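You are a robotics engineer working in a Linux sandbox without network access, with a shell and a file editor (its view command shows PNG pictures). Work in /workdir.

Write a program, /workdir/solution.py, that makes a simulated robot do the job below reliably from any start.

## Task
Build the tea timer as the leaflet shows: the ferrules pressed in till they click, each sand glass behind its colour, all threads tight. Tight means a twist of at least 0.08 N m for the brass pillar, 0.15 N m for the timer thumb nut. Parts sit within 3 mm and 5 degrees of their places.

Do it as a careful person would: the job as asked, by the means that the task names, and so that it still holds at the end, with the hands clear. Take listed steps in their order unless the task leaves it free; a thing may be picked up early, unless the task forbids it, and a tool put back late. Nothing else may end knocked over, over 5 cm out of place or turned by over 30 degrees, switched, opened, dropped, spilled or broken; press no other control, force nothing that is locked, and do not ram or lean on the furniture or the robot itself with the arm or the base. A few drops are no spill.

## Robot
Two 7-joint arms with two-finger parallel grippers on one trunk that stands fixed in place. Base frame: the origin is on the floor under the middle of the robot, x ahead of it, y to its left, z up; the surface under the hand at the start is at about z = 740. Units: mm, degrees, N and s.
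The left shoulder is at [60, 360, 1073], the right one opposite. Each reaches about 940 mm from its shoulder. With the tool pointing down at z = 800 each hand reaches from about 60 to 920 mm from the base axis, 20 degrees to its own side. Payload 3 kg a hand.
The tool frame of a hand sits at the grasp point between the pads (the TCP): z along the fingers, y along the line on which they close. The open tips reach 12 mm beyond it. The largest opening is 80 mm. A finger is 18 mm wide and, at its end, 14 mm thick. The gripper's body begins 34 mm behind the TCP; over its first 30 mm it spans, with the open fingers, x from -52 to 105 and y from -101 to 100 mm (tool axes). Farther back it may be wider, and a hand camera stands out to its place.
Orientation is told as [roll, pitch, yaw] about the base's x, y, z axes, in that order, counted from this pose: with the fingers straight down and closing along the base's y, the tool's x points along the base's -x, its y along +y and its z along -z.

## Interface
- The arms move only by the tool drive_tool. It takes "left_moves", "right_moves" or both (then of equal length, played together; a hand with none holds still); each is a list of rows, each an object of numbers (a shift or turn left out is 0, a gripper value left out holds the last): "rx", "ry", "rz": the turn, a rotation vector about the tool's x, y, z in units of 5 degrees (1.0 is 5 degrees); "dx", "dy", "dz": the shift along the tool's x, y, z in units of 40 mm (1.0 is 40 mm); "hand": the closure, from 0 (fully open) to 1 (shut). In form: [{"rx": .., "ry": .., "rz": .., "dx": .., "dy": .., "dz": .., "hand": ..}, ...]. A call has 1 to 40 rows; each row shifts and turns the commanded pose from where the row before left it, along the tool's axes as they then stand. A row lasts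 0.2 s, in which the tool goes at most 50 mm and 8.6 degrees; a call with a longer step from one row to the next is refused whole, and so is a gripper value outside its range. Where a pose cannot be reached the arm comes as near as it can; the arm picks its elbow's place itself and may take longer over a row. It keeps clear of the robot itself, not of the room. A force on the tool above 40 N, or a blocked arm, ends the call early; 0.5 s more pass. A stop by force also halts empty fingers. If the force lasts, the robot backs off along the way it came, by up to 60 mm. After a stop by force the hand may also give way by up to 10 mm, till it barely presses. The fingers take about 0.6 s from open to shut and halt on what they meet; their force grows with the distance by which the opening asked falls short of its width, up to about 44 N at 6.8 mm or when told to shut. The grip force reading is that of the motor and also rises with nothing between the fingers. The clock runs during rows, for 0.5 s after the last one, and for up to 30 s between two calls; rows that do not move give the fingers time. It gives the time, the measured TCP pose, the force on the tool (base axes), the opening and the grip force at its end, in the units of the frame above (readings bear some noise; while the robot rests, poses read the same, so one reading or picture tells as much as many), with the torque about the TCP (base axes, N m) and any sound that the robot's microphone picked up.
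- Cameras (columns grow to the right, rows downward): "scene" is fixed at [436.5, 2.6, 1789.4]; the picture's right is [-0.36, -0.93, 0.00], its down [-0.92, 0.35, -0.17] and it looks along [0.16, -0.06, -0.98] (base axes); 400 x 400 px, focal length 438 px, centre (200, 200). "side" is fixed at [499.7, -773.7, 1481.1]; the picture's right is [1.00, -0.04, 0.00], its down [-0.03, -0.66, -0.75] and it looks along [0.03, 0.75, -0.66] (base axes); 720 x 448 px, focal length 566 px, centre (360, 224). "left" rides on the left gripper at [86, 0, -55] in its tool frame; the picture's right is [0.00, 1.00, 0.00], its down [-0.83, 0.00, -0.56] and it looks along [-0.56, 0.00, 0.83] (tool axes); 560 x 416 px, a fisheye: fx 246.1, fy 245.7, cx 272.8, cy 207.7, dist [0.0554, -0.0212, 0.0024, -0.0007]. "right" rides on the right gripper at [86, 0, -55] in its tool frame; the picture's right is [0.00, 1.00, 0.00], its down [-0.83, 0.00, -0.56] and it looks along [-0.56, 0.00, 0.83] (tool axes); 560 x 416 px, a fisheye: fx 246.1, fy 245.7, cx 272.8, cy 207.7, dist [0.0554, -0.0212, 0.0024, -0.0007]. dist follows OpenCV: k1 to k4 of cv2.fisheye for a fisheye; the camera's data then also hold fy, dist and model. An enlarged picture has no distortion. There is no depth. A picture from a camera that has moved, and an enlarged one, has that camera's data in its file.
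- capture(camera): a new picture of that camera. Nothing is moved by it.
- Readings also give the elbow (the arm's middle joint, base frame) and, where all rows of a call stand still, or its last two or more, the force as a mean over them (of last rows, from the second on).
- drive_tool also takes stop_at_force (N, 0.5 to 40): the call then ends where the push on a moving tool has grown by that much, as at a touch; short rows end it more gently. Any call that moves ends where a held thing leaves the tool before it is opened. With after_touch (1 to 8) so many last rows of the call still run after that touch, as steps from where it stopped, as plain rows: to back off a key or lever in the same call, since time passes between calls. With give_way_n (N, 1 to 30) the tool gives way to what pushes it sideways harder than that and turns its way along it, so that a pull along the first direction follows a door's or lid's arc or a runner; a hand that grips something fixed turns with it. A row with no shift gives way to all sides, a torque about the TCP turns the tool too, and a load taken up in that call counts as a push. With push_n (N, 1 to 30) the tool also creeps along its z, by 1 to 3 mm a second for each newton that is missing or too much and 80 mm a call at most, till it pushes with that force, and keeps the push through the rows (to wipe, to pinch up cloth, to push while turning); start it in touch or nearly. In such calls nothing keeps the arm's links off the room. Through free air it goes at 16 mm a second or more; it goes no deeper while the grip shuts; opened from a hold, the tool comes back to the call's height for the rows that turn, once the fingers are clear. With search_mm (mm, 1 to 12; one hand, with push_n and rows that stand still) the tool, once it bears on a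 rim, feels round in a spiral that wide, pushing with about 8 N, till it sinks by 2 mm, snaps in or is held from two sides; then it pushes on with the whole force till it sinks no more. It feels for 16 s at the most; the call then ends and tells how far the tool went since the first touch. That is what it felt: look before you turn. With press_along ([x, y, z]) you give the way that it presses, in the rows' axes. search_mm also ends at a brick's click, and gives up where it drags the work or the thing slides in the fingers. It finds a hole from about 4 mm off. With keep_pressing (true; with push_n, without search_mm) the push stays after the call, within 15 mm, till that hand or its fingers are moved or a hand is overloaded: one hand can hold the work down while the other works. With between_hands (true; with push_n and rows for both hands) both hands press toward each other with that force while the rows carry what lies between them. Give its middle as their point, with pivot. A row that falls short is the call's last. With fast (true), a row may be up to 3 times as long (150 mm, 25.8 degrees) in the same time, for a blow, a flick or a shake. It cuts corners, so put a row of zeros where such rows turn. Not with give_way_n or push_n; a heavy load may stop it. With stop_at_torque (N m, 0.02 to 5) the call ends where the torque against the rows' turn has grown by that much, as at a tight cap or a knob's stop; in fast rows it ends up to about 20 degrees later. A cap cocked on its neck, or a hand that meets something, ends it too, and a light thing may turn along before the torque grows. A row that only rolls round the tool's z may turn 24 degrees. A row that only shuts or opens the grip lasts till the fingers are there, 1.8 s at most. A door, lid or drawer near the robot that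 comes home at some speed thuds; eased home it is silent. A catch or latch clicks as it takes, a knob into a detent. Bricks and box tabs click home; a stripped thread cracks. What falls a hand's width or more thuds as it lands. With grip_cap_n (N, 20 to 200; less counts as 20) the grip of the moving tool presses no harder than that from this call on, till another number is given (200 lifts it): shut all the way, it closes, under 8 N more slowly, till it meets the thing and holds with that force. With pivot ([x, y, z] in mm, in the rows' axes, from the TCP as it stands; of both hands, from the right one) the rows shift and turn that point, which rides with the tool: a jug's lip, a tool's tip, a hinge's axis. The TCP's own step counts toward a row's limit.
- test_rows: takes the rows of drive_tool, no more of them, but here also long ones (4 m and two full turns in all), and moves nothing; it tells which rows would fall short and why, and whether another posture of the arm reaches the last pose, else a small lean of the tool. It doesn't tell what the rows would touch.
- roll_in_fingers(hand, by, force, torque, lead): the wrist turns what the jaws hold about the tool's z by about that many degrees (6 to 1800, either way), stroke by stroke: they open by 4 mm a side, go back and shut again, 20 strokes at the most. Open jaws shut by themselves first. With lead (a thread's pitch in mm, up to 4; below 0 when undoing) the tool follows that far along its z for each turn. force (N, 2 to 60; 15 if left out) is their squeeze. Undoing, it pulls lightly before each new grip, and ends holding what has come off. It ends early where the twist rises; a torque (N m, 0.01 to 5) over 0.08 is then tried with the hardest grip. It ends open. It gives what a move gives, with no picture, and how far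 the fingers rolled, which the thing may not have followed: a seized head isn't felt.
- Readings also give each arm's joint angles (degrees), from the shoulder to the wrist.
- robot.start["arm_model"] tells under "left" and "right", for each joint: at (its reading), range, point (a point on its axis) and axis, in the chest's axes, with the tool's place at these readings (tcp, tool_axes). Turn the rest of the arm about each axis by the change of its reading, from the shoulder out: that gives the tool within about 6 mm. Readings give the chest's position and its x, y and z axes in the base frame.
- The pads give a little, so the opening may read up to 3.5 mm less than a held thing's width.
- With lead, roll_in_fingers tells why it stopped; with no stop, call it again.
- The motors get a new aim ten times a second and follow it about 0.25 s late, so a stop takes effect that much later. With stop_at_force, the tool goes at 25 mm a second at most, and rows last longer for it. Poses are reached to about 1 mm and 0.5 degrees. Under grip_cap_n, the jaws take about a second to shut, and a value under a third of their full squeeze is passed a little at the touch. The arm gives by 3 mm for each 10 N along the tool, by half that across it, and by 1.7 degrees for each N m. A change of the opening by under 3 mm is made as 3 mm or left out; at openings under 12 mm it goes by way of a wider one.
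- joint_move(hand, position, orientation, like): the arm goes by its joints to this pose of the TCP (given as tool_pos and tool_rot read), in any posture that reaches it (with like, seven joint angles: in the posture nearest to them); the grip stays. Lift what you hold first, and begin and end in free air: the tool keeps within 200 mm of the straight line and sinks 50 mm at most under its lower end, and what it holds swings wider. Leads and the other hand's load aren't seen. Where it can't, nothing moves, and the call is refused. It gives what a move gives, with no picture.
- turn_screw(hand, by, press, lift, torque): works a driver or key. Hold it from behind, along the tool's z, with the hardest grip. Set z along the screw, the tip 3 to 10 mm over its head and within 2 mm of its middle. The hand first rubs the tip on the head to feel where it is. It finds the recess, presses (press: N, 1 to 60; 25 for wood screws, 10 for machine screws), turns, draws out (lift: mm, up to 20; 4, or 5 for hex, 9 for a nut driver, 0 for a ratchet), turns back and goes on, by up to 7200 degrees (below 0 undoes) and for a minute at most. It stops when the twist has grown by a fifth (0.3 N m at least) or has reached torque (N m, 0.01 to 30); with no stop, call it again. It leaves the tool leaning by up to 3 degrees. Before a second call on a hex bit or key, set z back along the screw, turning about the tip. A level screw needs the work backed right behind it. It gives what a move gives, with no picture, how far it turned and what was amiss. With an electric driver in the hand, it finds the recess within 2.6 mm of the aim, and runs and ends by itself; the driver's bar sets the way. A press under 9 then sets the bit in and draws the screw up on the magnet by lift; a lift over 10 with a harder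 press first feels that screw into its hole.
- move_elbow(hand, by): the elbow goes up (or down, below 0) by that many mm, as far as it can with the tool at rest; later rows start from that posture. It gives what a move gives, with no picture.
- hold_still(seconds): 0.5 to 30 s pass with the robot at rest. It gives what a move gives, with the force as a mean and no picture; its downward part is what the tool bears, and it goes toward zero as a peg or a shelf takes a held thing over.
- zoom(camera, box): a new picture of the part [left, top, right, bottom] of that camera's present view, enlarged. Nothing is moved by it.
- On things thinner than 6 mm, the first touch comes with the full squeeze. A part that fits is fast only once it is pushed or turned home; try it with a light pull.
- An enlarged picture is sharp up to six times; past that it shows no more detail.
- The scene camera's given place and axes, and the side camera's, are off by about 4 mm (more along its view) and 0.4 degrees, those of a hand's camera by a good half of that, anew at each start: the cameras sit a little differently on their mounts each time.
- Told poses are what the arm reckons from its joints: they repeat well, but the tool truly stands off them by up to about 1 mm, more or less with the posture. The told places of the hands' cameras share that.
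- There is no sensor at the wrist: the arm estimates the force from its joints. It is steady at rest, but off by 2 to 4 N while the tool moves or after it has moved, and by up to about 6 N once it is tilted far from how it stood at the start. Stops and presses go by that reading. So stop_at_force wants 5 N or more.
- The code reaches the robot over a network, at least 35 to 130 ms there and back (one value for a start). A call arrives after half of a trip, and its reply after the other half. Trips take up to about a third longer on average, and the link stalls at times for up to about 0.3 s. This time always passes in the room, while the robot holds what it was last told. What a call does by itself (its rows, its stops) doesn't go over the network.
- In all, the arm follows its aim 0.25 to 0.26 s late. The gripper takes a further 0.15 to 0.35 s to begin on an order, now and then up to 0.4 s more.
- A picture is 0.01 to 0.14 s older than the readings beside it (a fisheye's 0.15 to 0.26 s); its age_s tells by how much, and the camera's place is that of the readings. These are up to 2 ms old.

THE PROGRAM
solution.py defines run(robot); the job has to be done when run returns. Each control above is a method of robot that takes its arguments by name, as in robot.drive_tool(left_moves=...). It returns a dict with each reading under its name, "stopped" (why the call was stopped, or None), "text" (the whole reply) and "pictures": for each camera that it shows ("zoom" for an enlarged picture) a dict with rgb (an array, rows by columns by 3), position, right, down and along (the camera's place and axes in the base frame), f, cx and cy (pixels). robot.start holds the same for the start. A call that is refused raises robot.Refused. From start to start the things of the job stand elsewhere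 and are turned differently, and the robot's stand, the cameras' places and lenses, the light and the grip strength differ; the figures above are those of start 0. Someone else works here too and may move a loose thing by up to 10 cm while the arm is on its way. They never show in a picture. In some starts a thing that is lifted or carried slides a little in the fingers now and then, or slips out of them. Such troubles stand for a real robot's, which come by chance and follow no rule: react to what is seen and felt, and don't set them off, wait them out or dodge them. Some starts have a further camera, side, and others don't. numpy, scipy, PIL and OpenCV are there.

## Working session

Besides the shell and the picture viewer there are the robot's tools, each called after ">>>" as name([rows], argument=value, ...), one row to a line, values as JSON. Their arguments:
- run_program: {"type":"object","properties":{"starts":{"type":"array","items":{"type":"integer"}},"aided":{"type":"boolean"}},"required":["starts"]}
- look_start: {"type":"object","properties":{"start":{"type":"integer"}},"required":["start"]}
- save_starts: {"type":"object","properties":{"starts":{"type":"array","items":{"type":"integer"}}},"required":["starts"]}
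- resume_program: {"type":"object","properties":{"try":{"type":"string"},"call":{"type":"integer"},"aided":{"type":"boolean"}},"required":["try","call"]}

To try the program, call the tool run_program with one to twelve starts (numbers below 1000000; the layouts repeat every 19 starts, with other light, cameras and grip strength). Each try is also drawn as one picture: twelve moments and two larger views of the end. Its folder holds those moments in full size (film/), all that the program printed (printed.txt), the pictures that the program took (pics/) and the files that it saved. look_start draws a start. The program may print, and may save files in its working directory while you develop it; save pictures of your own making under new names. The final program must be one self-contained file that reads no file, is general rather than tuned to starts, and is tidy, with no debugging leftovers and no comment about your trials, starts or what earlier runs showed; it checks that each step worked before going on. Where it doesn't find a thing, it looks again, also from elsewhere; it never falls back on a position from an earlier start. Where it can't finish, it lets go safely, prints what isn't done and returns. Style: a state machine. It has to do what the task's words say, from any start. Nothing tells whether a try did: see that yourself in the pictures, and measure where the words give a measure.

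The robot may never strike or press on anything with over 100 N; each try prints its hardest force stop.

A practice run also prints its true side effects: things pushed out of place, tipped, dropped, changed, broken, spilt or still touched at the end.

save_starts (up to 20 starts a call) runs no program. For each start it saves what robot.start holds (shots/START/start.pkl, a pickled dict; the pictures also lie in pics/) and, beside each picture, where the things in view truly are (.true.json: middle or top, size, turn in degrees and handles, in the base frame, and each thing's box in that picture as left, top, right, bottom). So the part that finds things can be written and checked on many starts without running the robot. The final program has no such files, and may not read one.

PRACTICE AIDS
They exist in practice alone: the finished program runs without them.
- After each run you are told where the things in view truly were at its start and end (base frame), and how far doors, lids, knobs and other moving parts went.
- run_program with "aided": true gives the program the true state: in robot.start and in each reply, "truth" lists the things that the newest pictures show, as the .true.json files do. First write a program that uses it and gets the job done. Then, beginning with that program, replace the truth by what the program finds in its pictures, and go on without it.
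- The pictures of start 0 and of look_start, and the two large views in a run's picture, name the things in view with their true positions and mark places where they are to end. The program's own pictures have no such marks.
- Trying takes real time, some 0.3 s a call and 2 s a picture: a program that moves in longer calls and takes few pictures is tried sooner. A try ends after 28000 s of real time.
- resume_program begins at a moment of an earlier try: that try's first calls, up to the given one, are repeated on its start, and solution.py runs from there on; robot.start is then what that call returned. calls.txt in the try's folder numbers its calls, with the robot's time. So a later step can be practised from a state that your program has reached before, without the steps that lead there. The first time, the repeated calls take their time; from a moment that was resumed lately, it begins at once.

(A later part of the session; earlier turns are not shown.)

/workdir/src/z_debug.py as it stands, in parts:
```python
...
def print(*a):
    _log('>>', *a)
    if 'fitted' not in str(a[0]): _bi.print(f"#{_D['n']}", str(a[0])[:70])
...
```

```bash
cd /workdir; cat src/e_plan.py; cat src/z_debug.py; cat dev/log.sh
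```

```text
# ---------------------------------------------------------------- planning

LEAST_REACH, EASY_REACH, FULL_REACH = 235.0, 665.0, 702.0  # from the shoulder to the wrist
BASE_REACH = 840.0   # an arm works on the base only if that stands this near to its shoulder
FINGER_PLAY = 14.0   # how much wider than a part the fingers open round it
TIP_ROOM = 17.5      # the least height of a tilted hand's TCP above what the part lies on
LOOK_RISE = 75.0     # how far above its grip a standing part is looked at
HOVER = 15.0         # how far above its slot a held part waits while the base is looked at
CARRY_HEIGHT = 903.0  # the hand and what it holds travel above this
SOCKET_GRIP = 60.5   # the opening at which the fingertips fit into the outer sockets
EASY_GRASP = 12.0    # below this cost, a grasp has room to spare
TIGHT_SPOT = 30.0    # a cost above this calls for another way
BY_WAY_OF_TABLE = 200.0  # the cost of a grasp with which a part can only be moved, not fitted


def hand_boxes(opening):
    """The hand as boxes (low and high corner) in the tool's axes."""
    boxes = [[(-52, -16, -82), (-30, 16, -45)], [(72, -14, -86), (112, 14, -48)],
             [(28, -5, -100), (80, 5, -68)], [(-48, -48, -260), (48, 48, -110)]]
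    for x, low, high in ((20, -50, -34), (24, -70, -50), (29, -115, -70)):
        boxes.append([(-x, -102, low), (x, 102, high)])
    y = opening / 2
    for width, low, high in ((14, -5, 12), (20, -11, -5), (27, -34, -11)):
        boxes += [[(-9, y, low), (9, y + width, high)], [(-9, -y - width, low), (9, -y, high)]]
    return np.array(boxes, float)


def hand_depth(axes, opening):
    """How far the hand reaches below its TCP."""
    return -(hand_boxes(opening) * axes[..., None, None, 2, :]).min(-2).sum(-1).min(-1)


def cloud(things):
    """Points of the room that things take. What lies under a raised part counts too: a hand cannot come down to it."""
    return np.vstack([np.zeros((0, 3))] + [
        thing.points() - depth * UP for thing in things
        for depth in np.arange(0, max(thing.place[2] - 770, 1) if thing.kind.grip else 1, 14.0)])


def crowding(places, axes, opening, obstacles):
    """For each pose of the hand, a cost of being near things; infinite for touching them."""
    spread = 150 + np.ptp(places, axis=0).max() + 130 * np.abs(axes[:, :2, 2]).max()
    near = obstacles[np.linalg.norm((obstacles - places.mean(0))[:, :2], axis=1) < spread]
    local = (near[near[:, 2] > places[:, 2].min() - 60] - places[:, None]) @ axes
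    cost = np.where(places[:, 2] - hand_depth(axes, opening) < TABLE + 0.5, np.inf, 0.0)
    for low, high in hand_boxes(opening):
        outside = np.maximum(np.abs(local - (low + high) / 2) - (high - low) / 2, 0)
        gap = np.sqrt((outside ** 2).sum(-1).min(-1, initial=1e4))
        cost += np.where(gap < 2.0, np.inf, 12 * np.exp(-gap / 4))
    return cost


def straining(arm, places, axes, yaws):
    """For each pose, a cost of being near the arm's limits or like one that failed; infinite beyond the limits."""
    out = places - arm.shoulder
    x, y, z = np.einsum("nij,ni->jn", axes, out)
    distance = np.hypot(z - 207, np.hypot(x, y) - 88)
    roughly = yaws - np.degrees(np.arctan2(out[:, 1], out[:, 0]))
    wrist = arm.sign * (roughly + wrap(np.degrees(np.arctan2(-y, -x)) - roughly))
    allowed = (distance < FULL_REACH) & (distance > LEAST_REACH) & (wrist > -192) & (wrist < 102)
    cost = np.maximum(distance - EASY_REACH, 0) / 8 + np.abs(wrist + 20) / 300
    for place, yaw in arm.setbacks:
        cost += 12 * (np.linalg.norm((places - place)[:, :2], axis=1) < 25) * (np.abs(wrap(yaws - yaw)) < 25)
    return np.where(allowed, cost, np.inf)


def hiding(places, axes, targets, obstacles):
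    """For each pose of the hand, a cost of the targets that its camera cannot see."""
    eyes, count = places + axes @ [86.0, 0.0, -55.0], 0
    for target in targets:
        near = obstacles - target
        near = near[(near[:, 2] > 3) & (np.linalg.norm(near, axis=1) < 220)]
        along = unit(eyes - target) @ near.T
        count = count + ((along > 0) & ((near ** 2).sum(1) - along ** 2 < 10.0 ** 2)).any(1)
    return 1.5 * count ** 2


@dataclass
class Hold:
    """How a part sits in a hand: its foot and its axes, in the tool's axes."""
    foot: np.ndarray
    axes: np.ndarray

    @classmethod
    def planned(cls, kind, tilt=0.0, shift=0.0):
        level = tool_axes([0, -tilt, 0])
        return cls(-np.array([shift, 0, kind.grip]) @ level, level.T)

    def poses(self, thing, yaws):
        """The tool's places and axes that hold the part as `thing` stands, at about these yaws."""
        spin = yaws - thing.yaw
        if thing.kind.period:
            spin = spin - wrap(spin, thing.kind.period)
        axes = thing.axes @ about_z(spin) @ self.axes.T
        return thing.place - axes @ self.foot, axes

    def pose(self, thing, yaw):
        place, axes = self.poses(thing, yaw)
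        return place, tool_angles(axes, yaw)


@dataclass
class Plan:
    """An arm's pose and opening for taking hold of a thing, and the hold that comes of it."""
    cost: float
    arm: Arm
    thing: Thing
    hold: Hold
    place: np.ndarray
    angles: np.ndarray
    opening: float

    def follow(self, thing):
        """Moves the grasp to where the thing has turned out to be."""
        self.thing.place, self.thing.axes = thing.place, thing.axes
        self.place, self.angles = self.hold.pose(thing, self.angles[2])


def plan_hold(arm, hold, thing, others, looks=(), play=FINGER_PLAY):
    """The best way for an arm to hold `thing` where it stands; its cost is infinite if there is none.

    Each of the `looks` is a rise of the hand, points to be seen from there, and further things in the way.
    """
    period, opening, obstacles = thing.kind.period, thing.kind.width + play, cloud(others)
    yaws = thing.yaw + (np.arange(-3, 4) * period if period else np.arange(-460, 461, 5.0))
    places, axes = hold.poses(thing, yaws)
    cost = straining(arm, places, axes, yaws) + 3 * overexposed(arm.white)
    able = np.isfinite(cost)
    if able.any():
        cost[able] += crowding(places[able], axes[able], opening, obstacles)
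        for rise, sights, screens in looks:
            cost[able] += hiding(places[able] + rise * UP, axes[able], sights, np.vstack([obstacles, cloud(screens)]))
    return Plan(cost.min(), arm, thing, hold, *hold.pose(thing, yaws[cost.argmin()]), opening)


def plan_slot(arm, hold, step, base, others):
    """The best way to hold a part in its slot, with the dots in view on the way down."""
    looks = [(height - step.landed, base.to_room(DOT_PLACES), [step.on(base, height)] * (step.name != "bar"))
             for height in (CARRY_HEIGHT, step.entry + HOVER)]
    plan = plan_hold(arm, hold, step.on(base, step.landed), others, looks)
    plan.cost += 0 if apart(arm.shoulder, base.place) < BASE_REACH else math.inf
    return plan


def cheapest(plans):
    return min((plan for plan in plans if plan.cost < math.inf), key=lambda plan: plan.cost, default=None)


def plan_pick(arms, parts, around, onward=lambda plan, others: 0.0):
    """The best of these parts to take, with arm and grasp; or None. The tool tilts only if it has to.

    `onward` gives the cost of what is to follow a grasp.
    """
    plans, easy = [], False
    for play, tilt in itertools.product((FINGER_PLAY, 7), (0, 12, -12, 22, -22, 32, -32)):
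        for thing, arm in itertools.product(parts, arms):
            others = [t for t in around if t is not thing]
            for shift in (0, 25, -25, 50, -50) if thing.kind.period else (0,):
                hold = Hold.planned(thing.kind, tilt, shift)
                plan = plan_hold(arm, hold, thing, others, [(LOOK_RISE, thing.middle[None], [])], play)
                own = plan.cost + abs(tilt) / 4 + abs(shift) / 8 + 2 * (FINGER_PLAY - play)
                if own < min((p.cost for p in plans), default=math.inf):
                    plan.cost = own + onward(plan, others)
                    plans.append(plan)
                    easy = easy or own < EASY_GRASP and plan.cost < TIGHT_SPOT
        if easy:
            break
    return cheapest(plans)


def plan_transfer(arms, step, base, loose, fitted):
    """The best part, arm and grasp for a step, or None."""
    parts = [thing for thing in loose if thing.name == step.name]
    parts = [thing for thing in parts if thing.examined] or parts  # a stray one may be in the way
    return plan_pick(arms, parts, loose + [base] + fitted,
                     lambda plan, others: min(plan_slot(plan.arm, plan.hold, step, base, others).cost, BY_WAY_OF_TABLE))


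def plan_early_pick(arms, steps, base, loose):
    """A grasp for a low part that the growing timer would shut in before its turn comes; or None."""
    around = loose + [base] + [step.on(base) for step in steps if step.done]
    coming = [step.on(base) for step in steps if not step.done]
    for thing in loose:
        before = list(itertools.takewhile(lambda part: part.name != thing.name, coming))
        if before and thing.kind.grip and not thing.kind.slender and apart(thing.place, base.place) < 200:
            now, later = plan_pick(arms, [thing], around), plan_pick(arms, [thing], around + before)
            if now and (later is None or later.cost > now.cost + EASY_GRASP):
                return now
    return None


def plan_visit(arms, step, base, others):
    """The best way to work on a part in its slot from straight above, or None; earlier arms come first."""
    part = step.on(base, step.landed)
    top = part.to_room(part.kind.height * UP)
    sights = np.vstack([base.to_room(DOT_PLACES), top])
    handle = Thing("nut", top, part.axes) if part.kind.period else part  # the bar is only looked at, from any side
    plans = [plan_hold(arm, Hold.planned(handle.kind), handle, others, [(LOOK_RISE, sights, [part])])
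             for arm in arms if apart(arm.shoulder, base.place) < BASE_REACH]
    for rank, plan in enumerate(plans):
        plan.cost += 1.5 * rank
    return cheapest(plans)


def rescue_ways(thing):
    """Yaw and tilt of a hand that takes a fallen part, the swing that then rights it (or none), and how far
    along the part from its middle it is taken."""
    kind, along, lean = thing.kind, heading(thing.axes[:, 2]), thing.lean
    all_round = np.arange(0, 360, 15.0)
    if kind.slender:
        swing, yaws, shifts = min(lean, 100), (along, along + 180), (0, -18, 18, -36, 36)
        ways = [(along, more - swing / 2, swing, kind.grip - kind.height / 2) for more in (0, -5, 5)]
    else:
        swing, yaws, shifts = min(lean, 74), along + all_round, (0,)
        ways = [way for yaw in (all_round if lean > 170 else [along])
                for way in ((yaw, -swing * 50 / 74, swing, 0), (yaw + 180, swing * 24 / 74, -swing, 0))]
    return ways + list(itertools.product(yaws, (0, -20, 20, -35, 35), [0], shifts))


def plan_rescues(arms, thing, others):
    """Ways to right a fallen part, or else to bring it into the open; best first.

    The hold of each tells how the part is to be set down.
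    """
    kind, obstacles, plans = thing.kind, cloud(others), []
    body = thing.points() - thing.middle
    for (yaw, tilt, swing, shift), higher, play in itertools.product(rescue_ways(thing), (0, 3, 6), (FINGER_PLAY, 6)):
        axes, stance = tool_axes([0, -tilt, yaw]), tool_axes([0, -tilt - swing, yaw])
        below = (body @ axes @ stance.T)[:, 2].min()
        before, after = TIP_ROOM + body[:, 2].min() + higher, TIP_ROOM + below
        cos, sin = math.cos(math.radians(swing)), math.sin(math.radians(swing))
        offset = shift * thing.axes[:, 2]
        offset[2] = max(offset[2], before, after * cos) if swing else max(offset[2] + higher, before)
        if swing and not kind.slender:
            offset += max(after - offset[2] * cos, 0) / sin * about_z(yaw)[:, 0]
        place, yaws = thing.middle + offset, wrap(yaw) + np.array([-360, 0, 360])
        opening = np.ptp(body @ axes[:, 1]) + play
        cost = crowding(place[None], axes[None], opening, obstacles)[0] + 4 * higher + 2 * (FINGER_PLAY - play)
        if not swing:
            cost += 60 + abs(tilt) / 4 + abs(shift) / 5 + abs(wrap(yaw - heading(thing.axes[:, 2]), 180)) / 10
        hold = Hold(below * stance[2] - offset @ axes, stance.T @ about_z(yaw))
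        for arm in arms:
            strain = straining(arm, np.tile(place, (3, 1)), np.tile(axes, (3, 1, 1)), yaws)
            angles = np.array([0, -tilt, yaws[strain.argmin()]])
            plans.append(Plan(cost + strain.min() + apart(arm.shoulder, place) / 100,
                              arm, thing, hold, place, angles, opening))
    return sorted((plan for plan in plans if plan.cost < math.inf), key=lambda plan: plan.cost)


def plan_rests(arms, arm, hold, name, others):
    """Ways to set a held part down on the open table, within easy reach of both arms; best first."""
    kind, obstacles = KINDS[name], cloud(others)[:, :2]
    options = []
    for x, y, yaw in grid(np.arange(420, 701, 20.0), np.arange(-340, 341, 20.0), np.arange(0, kind.period or 1, 30.0)):
        thing = Thing(name, np.array([x, y, TABLE]), about_z(yaw), unsure=True)
        line = thing.to_room(np.outer((-1, -0.5, 0, 0.5, 1), [kind.points[:, 0].max(), 0, 0]))[:, None, :2]
        room = np.linalg.norm(obstacles - line, axis=-1).min()
        near, far = apart(arm.shoulder, thing.place), max(apart(a.shoulder, thing.place) for a in arms)
        if room > 35:
            options.append((max(abs(near - 520) - 60, 0) / 3 + max(far - 700, 0) / 4 - min(room, 110), thing))
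    for spare, (_, thing) in itertools.product((3, 12, 30), sorted(options, key=lambda option: option[0])[:40]):
        plan = plan_hold(arm, hold, Thing(name, thing.place + spare * UP, thing.axes), others)
        if plan.cost < TIGHT_SPOT:
            plan.thing, plan.place = thing, plan.place - spare * UP
            yield plan


def can_build(arms, steps, base, loose):
    """Whether every step has room and reach, with the base standing there."""
    loose, fitted = [thing for thing in loose if not thing.unsure], []
    for step in steps:
        if not plan_visit(arms, step, base, loose + [base] + fitted):
            return False
        if any(thing.name == step.name for thing in loose):
            plan = plan_transfer(arms, step, base, loose, fitted)
            if plan is None or plan.cost > TIGHT_SPOT + 8:
                return False
            loose.remove(plan.thing)
        fitted.append(step.on(base))
    return True


def plan_base_move(arms, steps, base, loose):
    """The nearest place for the base at which the timer can be built.

    Returns the arm, its yaw, the base at its new place and how high to lift it; or None.
    """
    obstacles = cloud(loose)
    moves = grid(np.arange(-240, 100, 12.0), np.arange(-204, 205, 12.0), np.arange(-90, 91, 10.0))
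    studs = STUDS @ about_z(base.yaw + moves[:, 2]).transpose(0, 2, 1) + (base.place + moves * [1, 1, 0])[:, None]
    reach = np.min([np.linalg.norm((studs - arm.shoulder)[..., :2], axis=-1) for arm in arms], axis=0)
    moves = moves[reach.max(1) < 765]
    moves = moves[np.argsort(np.hypot(moves[:, 0], moves[:, 1]) + 2 * np.abs(moves[:, 2]))]

    def moved(move):
        return Thing("base", base.place + [move[0], move[1], 0], about_z(move[2]) @ base.axes)

    def top_under(thing, margin):
        local = np.abs((obstacles - thing.place) @ thing.axes)
        return obstacles[(local[:, :2] < np.add((98, 40), margin)).all(1), 2].max(initial=TABLE)

    options = []
    for move in (m for m in moves if top_under(moved(m), 14) == TABLE):
        way = [moved(move * share) for share in np.linspace(0, 1, 9)]
        lift = max(top_under(thing, 5) for thing in way[1:]) - TABLE + 6
        places = np.array([thing.to_room(np.array([0, SLOT_LINE, 27.0])) for thing in way])
        for arm, side in itertools.product(arms, (-270, -90, 90, 270)) if lift < 32 else ():
            yaws = base.yaw + side + np.linspace(0, move[2], 9)
            axes = about_z(yaws) @ TOOL_DOWN
            cost = straining(arm, places, axes, yaws).max()
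            if cost < math.inf:
                cost += crowding(places, axes, SOCKET_GRIP, obstacles).max()
                cost += math.hypot(*move[:2]) + 2 * abs(move[2]) + 40 * (lift > 6)
            if cost < math.inf:
                options.append((cost, arm, yaws[0], way[-1], lift))
        if len(options) > 400:
            break
    tried = []
    for _, arm, yaw, goal, lift in sorted(options, key=lambda option: option[0]):
        if len(tried) < 12 and all(np.abs(goal.to_room(STUDS) - studs).max() > 20 for studs in tried):
            if can_build(arms, steps, goal, loose):
                return arm, yaw, goal, lift
            tried.append(goal.to_room(STUDS))
    return None


# ---- development only
import pickle as _pk, sys as _sys, os as _os, traceback as _tb, builtins as _bi, resource as _rs, time as _tm
np.set_printoptions(precision=2, suppress=True, linewidth=200)
_D = dict(views=[], t=0, truth=[], b=None, n=0, fits=[], surveys=[])
_LOG = open('log.txt', 'w')
def _log(*a): _bi.print(*a, file=_LOG, flush=True)
def print(*a):
    _log('>>', *a)
    if 'fitted' not in str(a[0]): _bi.print(f"#{_D['n']}", str(a[0])[:70])
def _tname(t):
    n = t['name'].split(); return n[0] + ' glass' if n[-1] == 'glass' else n[-1]
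def _true(name, place):
    ts = [t for t in _D['truth'] if _tname(t) == name]
    return min(ts, key=lambda t: apart(t['centre'], place)) if ts else None
def _near(name, place):
    t = _true(name, place)
    return f" TRUE{t['centre']} z{t['foot_top_z'][0]} yaw{t['yaw']} tilt{t['tilt']}" if t else ''
def _why(r):
    s = r.get('stopped') or ''
    for k, v in (('changed by as much', 'TOUCH'), ('torque asked', 'TIGHT'), ('torque grew', 'TWIST')):
        if k in s: return v + ' ' + ' '.join(s.split()[2:4]) * (v == 'TOUCH')
    return s[:140]
class _Spy:
    def __init__(s, r): s._r = r
    def __getattr__(s, k):
        v = getattr(s._r, k)
        if k in ('start', 'Refused'): return v
        def call(**kw):
            r = v(**kw); _D['n'] += 1
            _D['t'] = r.get('time', _D['t'])
            if r.get('pictures'): _D['truth'] = r.get('truth') or []
            side = kw.get('hand') or ('left' if 'left_moves' in kw else 'right')
            heard = [l for l in r['text'].splitlines() if l.startswith('heard')]
            if k == 'test_rows':
                if 'every row is in reach' not in r['text']: _log('      test_rows:', r['text'][:200].replace('\n', ' '))
            elif side + '_tool_pos' in r and (r.get('stopped') or heard or k == 'roll_in_fingers'):
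                _log(f"      #{_D['n']} {_D['t']:.0f} {k[:5]} p{r[side+'_tool_pos']} F{r[side+'_ft_force']} gap {r[side+'_finger_gap']} {r.get('fingers rolled','')} {_why(r)} {heard or ''}")
            elif heard: _log('      ', k, heard)
            return r
        return call
_fit = fit
def fit(views, solids, place, axes, doubt, reach=4.0, frame=np.eye(3), about=0.0):
    r = _fit(views, solids, place, axes, doubt, reach, frame, about)
    _D['fits'].append(r[2])
    return r
_look = Arm.look
def _lk(self, points=None, margin=0.0):
    v = _look(self, points, margin); b = _D['b']; _D['fits'] = []
    _D['views'].append(dict(n=_D['n'], caller=_sys._getframe(1).f_code.co_name, state=_D.get('state'), side=self.side, mount=self.mount, truth=_D['truth'],
        step=b.step and (b.step.name, b.step.along), hold=b.hold and (b.hold.foot, b.hold.axes), hand=v.hand, white=v.white,
        things=[(t.name, t.place.copy(), t.axes.copy(), t.unsure, t.examined) for t in (b.others() if b.base else [])],
        stray=b.stray and (b.stray.name, b.stray.place.copy(), b.stray.axes.copy()), target=b.plan and (b.plan.thing.name, b.plan.thing.place.copy(), b.plan.thing.axes.copy()),
        pic=dict(f=v.f[0], fy=v.f[1], cx=v.centre[0], cy=v.centre[1], model='fisheye' if v.dist is not None else None, dist=v.dist,
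                 position=v.told[0], right=v.told[1][0], down=v.told[1][1], along=v.told[1][2])))
    return v
Arm.look = _lk
def _sc(): return ' sc%.2f' % max(_D['fits'], default=0)
def _desc(t): return 'None' if t is None else f"{t.name} mid{t.middle} z{t.place[2]:.1f} lean {t.lean:.0f} hd {heading(t.axes[:, 0 if t.kind.period else 2]):.1f}" + _near(t.name, t.middle)
def _fn(name, after):
    f = globals()[name]
    def g(*a):
        r = f(*a); _log(f"   #{_D['n']} {name}: {after(r, *a)}"); return r
    globals()[name] = g
_fn('calibrate', lambda r, v, b: f"{r[0]} rms {r[2]:.2f} {r[1].place[:2]} {r[1].yaw:.1f}" + _near('base', b.place))
_fn('base_seen', lambda r, v, g: (f"{r.place[:2]} {r.yaw:.2f}" if r else 'None') + _sc() + _near('base', g.place)[:40])
_fn('glasses_seen', lambda r, v, b: f"{r} {[round(float(contrast([v], s.on(b).kind.solids, s.on(b).place[None], b.axes, (3.0,))[0]), 2) for s in leaflet_steps()[5:8]]}")
_fn('standing_seen', lambda r, v, g: _desc(r) + _sc())
_fn('sunk_seen', lambda r, v, s, b: _desc(r) + _sc())
_fn('examine_views', lambda r, v, g, o: _desc(r) + _sc() + (' way %.3f' % (hollow_end(v, r) if r.kind.bore else sand_end(v, r)) if r and r.name not in ('bar', 'pillar') else '') + ('' if r else _near(g.name, g.place)))
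_fn('held_seen', lambda r, v, g: (f"foot {(g.place - v.hand[0]) @ v.hand[1]} -> {(r.place - v.hand[0]) @ v.hand[1]} turn {turn_vector(r.axes @ g.axes.T) @ v.hand[1]} gap {v.hand[2]} mid{r.middle}" if r else 'None') + ' sc%s' % np.array(_D['fits'][-4:]) + _near(g.name, g.place))
def _wrap(name, after):
    f = getattr(Builder, name)
    def g(self, *a):
        if name.upper() in State.__members__: _D['state'] = name
        c = _tm.process_time()
        r = f(self, *a)
        s = after(self, r, *a)
        if s is not None: _log(f"   #{_D['n']} {_D['t']:.0f}s {name}: {s}" + (' cpu%.0f' % (_tm.process_time() - c) if _tm.process_time() - c > 5 else ''))
        return r
    setattr(Builder, name, g)
_wrap('survey', lambda b, r: ' '.join(f"{t.name[:5]}({t.place[0]:.0f},{t.place[1]:.0f}{',%.0f,l%.0f?' % (t.middle[2], t.lean) if t.unsure else ''})" for t in [b.base] + b.loose))
_wrap('choose', lambda b, r: r.name if r is not State.FIND else f"{b.step.name} {b.step.along} {b.plan.thing.name if b.plan.thing.name != b.step.name else ''} {b.plan.arm.side} cost {b.plan.cost:.0f} angles {b.plan.angles} open {b.plan.opening:.0f}")
_wrap('bring', lambda b, r, part, yaw: f"miss {((b.held().place - part.place) @ b.arm.axes)} off {((b.held().place - b.step.on(b.base).place) @ about_z(yaw))[:2]} lean {b.held().lean:.1f}")
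_wrap('lift', lambda b, r: f"{b.arm.side} cost {b.plan.cost:.0f} at {b.plan.place} {b.plan.angles} gap {b.arm.gap}" if _D['state'] == 'rescue' else None)
_wrap('set_down', lambda b, r: f"{b.loose[-1].place} {b.arm.angles}")
_wrap('calibrate', lambda b, r: r.name)
_wrap('insert', lambda b, r: r.name)
_wrap('inspect', lambda b, r: r.name + ' ' + b.plan.arm.side)
for _n in ('find', 'grasp', 'screw', 'press', 'move_base', 'align', 'recover', 'examine', 'rescue', 'finish'): _wrap(_n, lambda b, r: None)
def run(robot):
    b = _D['b'] = Builder(_Spy(robot))
    _log(_os.getcwd())
    if '_setup' in globals(): _setup(b)
    try:
        b.run()
    except Exception:
        _log(_tb.format_exc()); raise
    finally:
        _pk.dump(_D['views'], open('views.pkl', 'wb'))
        print('END t=%.0f undone %d surveys %d mem %dMB' % (_D['t'], sum(not s.done for s in b.steps), b.surveys, _rs.getrusage(0).ru_maxrss / 1024))
#!/bin/bash
sed -E 's/ +/ /g; s/_seen//; s/\[ /[/g; s/ TRUE\[([-0-9]+)\.0, ([-0-9]+)\.0, ([-0-9]+)\.0\]/ T(\1,\2,\3)/; s/ z[0-9.]+ yaw[-0-9.]+ tilt/ t/; s/ lean 0 hd [-0-9.]+//; s/([0-9]{3}\.[0-9])[0-9]/\1/g; s/stopped in row [0-9]+ \([a-z]+ hand\): //; s/\(the readings[^[]*//' /workdir/runs/$1/log.txt
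```

```bash
cd /workdir; dev/log.sh 025_start22 | tail -32 | cut -c1-220; cat src/a_head.py; cat dev/drop2.py
```

```text
 #550 1043 drive p[485.4, 6.1, 1013.9] F[0.1, -1.0, -0.9] gap 79.9 ['heard: thud, thud']
>> align: TEST DROP pillar
 #576 1083s survey: base(575,-40) bar(392,-197) ferru(600,50) ferru(544,163) ferru(581,310) green(687,164) red g(673,217) yello(698,110) nut(754,-160) nut(643,-327) board(657,-206) holde(686,164) pilla(500,-340) leafl(91
 #576 1083s calibrate: CHOOSE
 #576 1083s choose: EXAMINE
 #588 examine_views: None sc0.11 T(500,-341,794) t0
>> examine: no pillar lies where one was thought to be
 #612 1143s survey: base(575,-40) bar(392,-197) ferru(600,50) ferru(544,163) ferru(581,310) green(687,164) red g(673,217) yello(698,110) nut(754,-160) nut(643,-327) board(657,-206) holde(686,164) pilla(500,-340) leafl(91
 #612 1143s calibrate: CHOOSE
 #612 1143s choose: EXAMINE
 #624 examine_views: None sc0.10 T(500,-341,794) t0
>> examine: no pillar lies where one was thought to be
 #649 1200s survey: base(575,-40) bar(392,-197) ferru(600,50) ferru(544,163) ferru(581,310) green(687,164) red g(673,217) yello(698,110) nut(754,-160) nut(643,-327) board(657,-206) holde(686,164) pilla(500,-340) leafl(91
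 #649 1200s calibrate: CHOOSE
 #649 1200s choose: EXAMINE
 #661 examine_views: pillar mid[370.8 198.1 749.3 ] z750.0 lean 91 hd 35.9 T(371,197,749) t90 sc0.79
 #661 1222s choose: RESCUE
 #668 1245s lift: left cost 4 at [392.6 214.0 757.5 ] [0. 45.36 35.92] gap 17.3
 #670 held: foot [51.56 0. 62.91] -> [51.66 -0.34 64.87] turn [0.74 -0.58 0. ] gap 17.3 mid[368.8 197.5 909.3] sc[0.84 0.78 0.56 0.48] T(370,197,910) t90
 #689 1286s set_down: [420. 120. 740.] [-0.8 -36.4 -40.1]
 #689 1286s choose: EXAMINE
>> examine: the left arm did not arrive
>> survey: the left arm did not arrive
>> survey: the left arm did not arrive
>> survey: the left arm did not arrive
>> survey: the left arm did not arrive
>> survey: the left arm did not arrive
>> survey: the left arm did not arrive
>> survey: the left arm did not arrive
>> not done: pillar
>> finish: the left arm did not arrive
>> END t=1321 undone 1 surveys 15 mem 284MB
"""Builds the tea timer: pillars, ferrules, sand glasses, bar and thumb nuts.

All lengths are in mm, angles in degrees, and places in the robot's base frame.
"""
import enum
import itertools
import math
from dataclasses import dataclass

import cv2
import numpy as np
from scipy.ndimage import gaussian_filter1d
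from scipy.optimize import least_squares
from scipy.spatial.transform import Rotation

UP = np.array([0.0, 0.0, 1.0])
TOOL_DOWN = np.diag([-1.0, 1.0, -1.0])
TABLE = 740.0
WORK_AREA = np.array([[260.0, -560.0], [940.0, 560.0]])


def unit(v):
    return v / np.linalg.norm(v, axis=-1, keepdims=True)


def at_height(p, z):
    return np.array([p[0], p[1], z], float)


def apart(a, b):
    """Level distance between two points."""
    return math.hypot(a[0] - b[0], a[1] - b[1])


def wrap(angle, period=360.0):
    return (angle + period / 2) % period - period / 2


def turn(vector):
    """Rotation matrix of a rotation vector in degrees."""
    return Rotation.from_rotvec(vector, degrees=True).as_matrix()


def turn_vector(matrix):
    return Rotation.from_matrix(matrix).as_rotvec(degrees=True)


def about_z(angle):
    return turn(np.multiply.outer(angle, UP))


def heading(v):
    return math.degrees(math.atan2(v[1], v[0]))


def grid(*axes):
    return np.stack(np.meshgrid(*axes, indexing="ij"), -1).reshape(-1, len(axes))

_TESTS = {k: ['pillar']*4 for k in (20,22,25,3,9,14)}
def _setup(b):
    import re
    m = re.search(r'start(\d+)', _os.getcwd()); n = int(m.group(1)) if m else -1
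    if n not in _TESTS: return
    full = leaflet_steps()
    b.steps = [next(s for s in leaflet_steps() if s.name == name) for name in _TESTS[n]]
    b.base_moves = 3
    st = dict(dropped=False); rng = np.random.default_rng(n)
    def align():
        arm = b.arm
        if not st['dropped']:
            st['dropped'] = True
            goal = arm.place + (b.step.on(b.base).place - arm.place) * [1, 1, 0] * rng.uniform(0.4, 0.9)
            tilt = 15 if b.step.name == 'bar' else rng.uniform(25, 45) if KINDS[b.step.name].slender else rng.uniform(45, 65)
            arm.move(goal + 30 * UP, arm.angles + [0, tilt, 0])
            try: arm.drive([{'hand': 0.0}, {}, {}])
            except Trouble: pass
            arm.fingers(0)
            raise Trouble('TEST DROP ' + b.step.name)
        st['dropped'] = False
        b.measure_hold(); b.set_down(); b.loose[-1].unsure = False
        print('TEST OK', b.step.name)
        b.steps.pop(0); b.troubles = b.states = 0
        return State.CHOOSE
    b.align = align
```

```bash
cd /workdir; cp solution.py /tmp/keep_solution.py; cat > solution.py <<'EOF'
import numpy as np
def run(robot):
    s = robot.start
    print(s['left_tool_pos'], s['left_tool_rot'], s['left_joint angles'], s['left_elbow'])
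    print([r for r in s['arm_model']['left']['range']])
    r = robot.test_rows(left_moves=[{'dz': -2.0}])
    print(r['text'][:600])
    r = robot.drive_tool(left_moves=[{'dz': -0.5}]*4)
    print(r['text'][:700])
    try:
        r = robot.joint_move(hand='left', position=[420, 520, 1030], orientation=[0, 0, 0], like=[14.2, -2.9, 5.0, 121.2, 0.3, 61.6, 19.0])
        print(r['text'][:700])
    except robot.Refused as e:
        print('refused', e)
EOF
```

```text
(no output)
```

>>> resume_program(try="025_start22", call=692, aided=true)

```text
start 22: the program ran to its end; ended at 1295 s after 3 calls; force stops 0; side effects: timer pillar1 was dropped, not set down; timer pillar0 was dropped, not set down; picture: runs/026_start22/film.png
truly, at the start (base frame, mm): timer base middle [575.0, -41.0, 756.0], turned -12.0 degrees; green sand glass middle [686.0, 163.0, 791.0], turned -77.0 degrees; yellow sand glass middle [698.0, 110.0, 791.0], turned -77.0 degrees; red sand glass middle [673.0, 217.0, 791.0], turned -77.0 degrees; walnut bar middle [388.0, -198.0, 747.0], turned -2.0 degrees; brass pillar middle [650.0, -167.0, 804.0], turned -83.0 degrees; timer thumb nut middle [754.0, -161.0, 748.0], turned 9.0 degrees; brass pillar middle [661.0, -246.0, 804.0], turned -83.0 degrees; timer thumb nut middle [641.0, -328.0, 748.0], turned -27.0 degrees; brass ferrule middle [598.0, 50.0, 749.0], turned -93.0 degrees; brass ferrule middle [544.0, 163.0, 749.0], turned -8.0 degrees; brass ferrule middle [581.0, 309.0, 749.0], turned -63.0 degrees; pillar board middle [655.0, -207.0, 750.0], turned -83.0 degrees; glass holder middle [686.0, 163.0, 752.0], turned -77.0 degrees; leaflet middle [905.0, 84.0, 873.0], turned -88.0 degrees
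truly, at the end (base frame, mm): timer base middle [575.0, -41.0, 756.0], turned -12.0 degrees; green sand glass middle [686.0, 164.0, 791.0], turned -77.0 degrees; yellow sand glass middle [698.0, 110.0, 791.0], turned -77.0 degrees; red sand glass middle [673.0, 218.0, 791.0], turned -77.0 degrees; walnut bar middle [388.0, -198.0, 747.0], turned -2.0 degrees; brass pillar middle [411.0, 127.0, 794.0], turned -122.0 degrees; timer thumb nut middle [754.0, -161.0, 748.0], turned 9.0 degrees; brass pillar middle [500.0, -341.0, 794.0], turned -15.0 degrees; timer thumb nut middle [641.0, -328.0, 748.0], turned -27.0 degrees; brass ferrule middle [598.0, 50.0, 749.0], turned -93.0 degrees; brass ferrule middle [544.0, 163.0, 749.0], turned -8.0 degrees; brass ferrule middle [581.0, 309.0, 749.0], turned -63.0 degrees; caddy middle [450.0, -880.0, 775.0], turned 0.0 degrees
[409.9, 115.0, 940.8] [-1.4, -28.8, -17.6] [121.4, 36.3, -101.5, 148.4, -98.5, -32.5, 119.0] [39.1, 169.1, 1336.9]
[[-164.0, 164.0], [-99.0, 99.0], [-164.0, 164.0], [6.0, 174.0], [-164.0, 164.0], [-33.0, 179.0], [-209.0, 119.0]]
left hand would fall short: row 1 (row 1: joint 6, 7 at its end (1 is at the shoulder); short by 71.0 mm and 1.0 degrees; another posture of the arm reaches the last pose)
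time: 1290.6
left_tool_pos: [404.7, 118.0, 947.7]
left_tool_rot: [-1.4, -29.3, -18.1]
left_ft_force: [0.7, -0.5, -0.5]
left_ft_torque: [-0.14, -0.06, 0.0]
left_finger_gap: 79.9
left_gripper_force: 0.0
left_joint angles: [123.9, 36.9, -104.5, 149.5, -98.7, -33.2, 118.3]
left_elbow: [30.0, 172.0, 1337.7]
left hand out of reach, approached as far as the arm can: row 1 (row 1: joint 6, 7 at its end (1 is at the shoulder); short by 11.0 mm and 1.0 degrees)
right_tool_pos: [417.2, -519.0, 1028.6]
right_tool_rot: [-0.1, -0.1, -0.3]
right_ft_force: [-0.2, 0.6, -0.1]
right_ft_torque: [0.19, -0.2, 0.0]
right_finger_gap: 79.9
right_gripper_force: 0.1
right_joint angles: [25.5, -35.9, -47.5, 149.0, -29.
time: 1294.8
left_tool_pos: [419.5, 520.1, 1030.4]
left_tool_rot: [0.1, -0.2, 0.1]
left_ft_force: [0.9, -0.4, -0.4]
left_ft_torque: [0.08, -0.03, 0.02]
left_finger_gap: 79.9
left_gripper_force: 0.1
left_joint angles: [3.6, -27.1, -27.0, 149.7, -14.6, 55.5, -12.3]
left_elbow: [-16.1, 402.1, 1387.8]
right_tool_pos: [417.3, -519.0, 1028.6]
right_tool_rot: [-0.1, -0.1, -0.3]
right_ft_force: [-0.5, -0.7, 0.6]
right_ft_torque: [0.18, -0.25, -0.12]
right_finger_gap: 79.9
right_gripper_force: 0.1
right_joint angles: [25.5, -35.9, -47.5, 149.1, -29.9, 60.5, 0.1]
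right_elbow: [-40.0, -474.9, 1361.9]
chest position: [-0.1, 0.0, 1073.1]
chest axes: [[1.0, 0.0, 0.0001], [0.0, 1.0, 0.0], [-0.0001, 0.0, 1.
```

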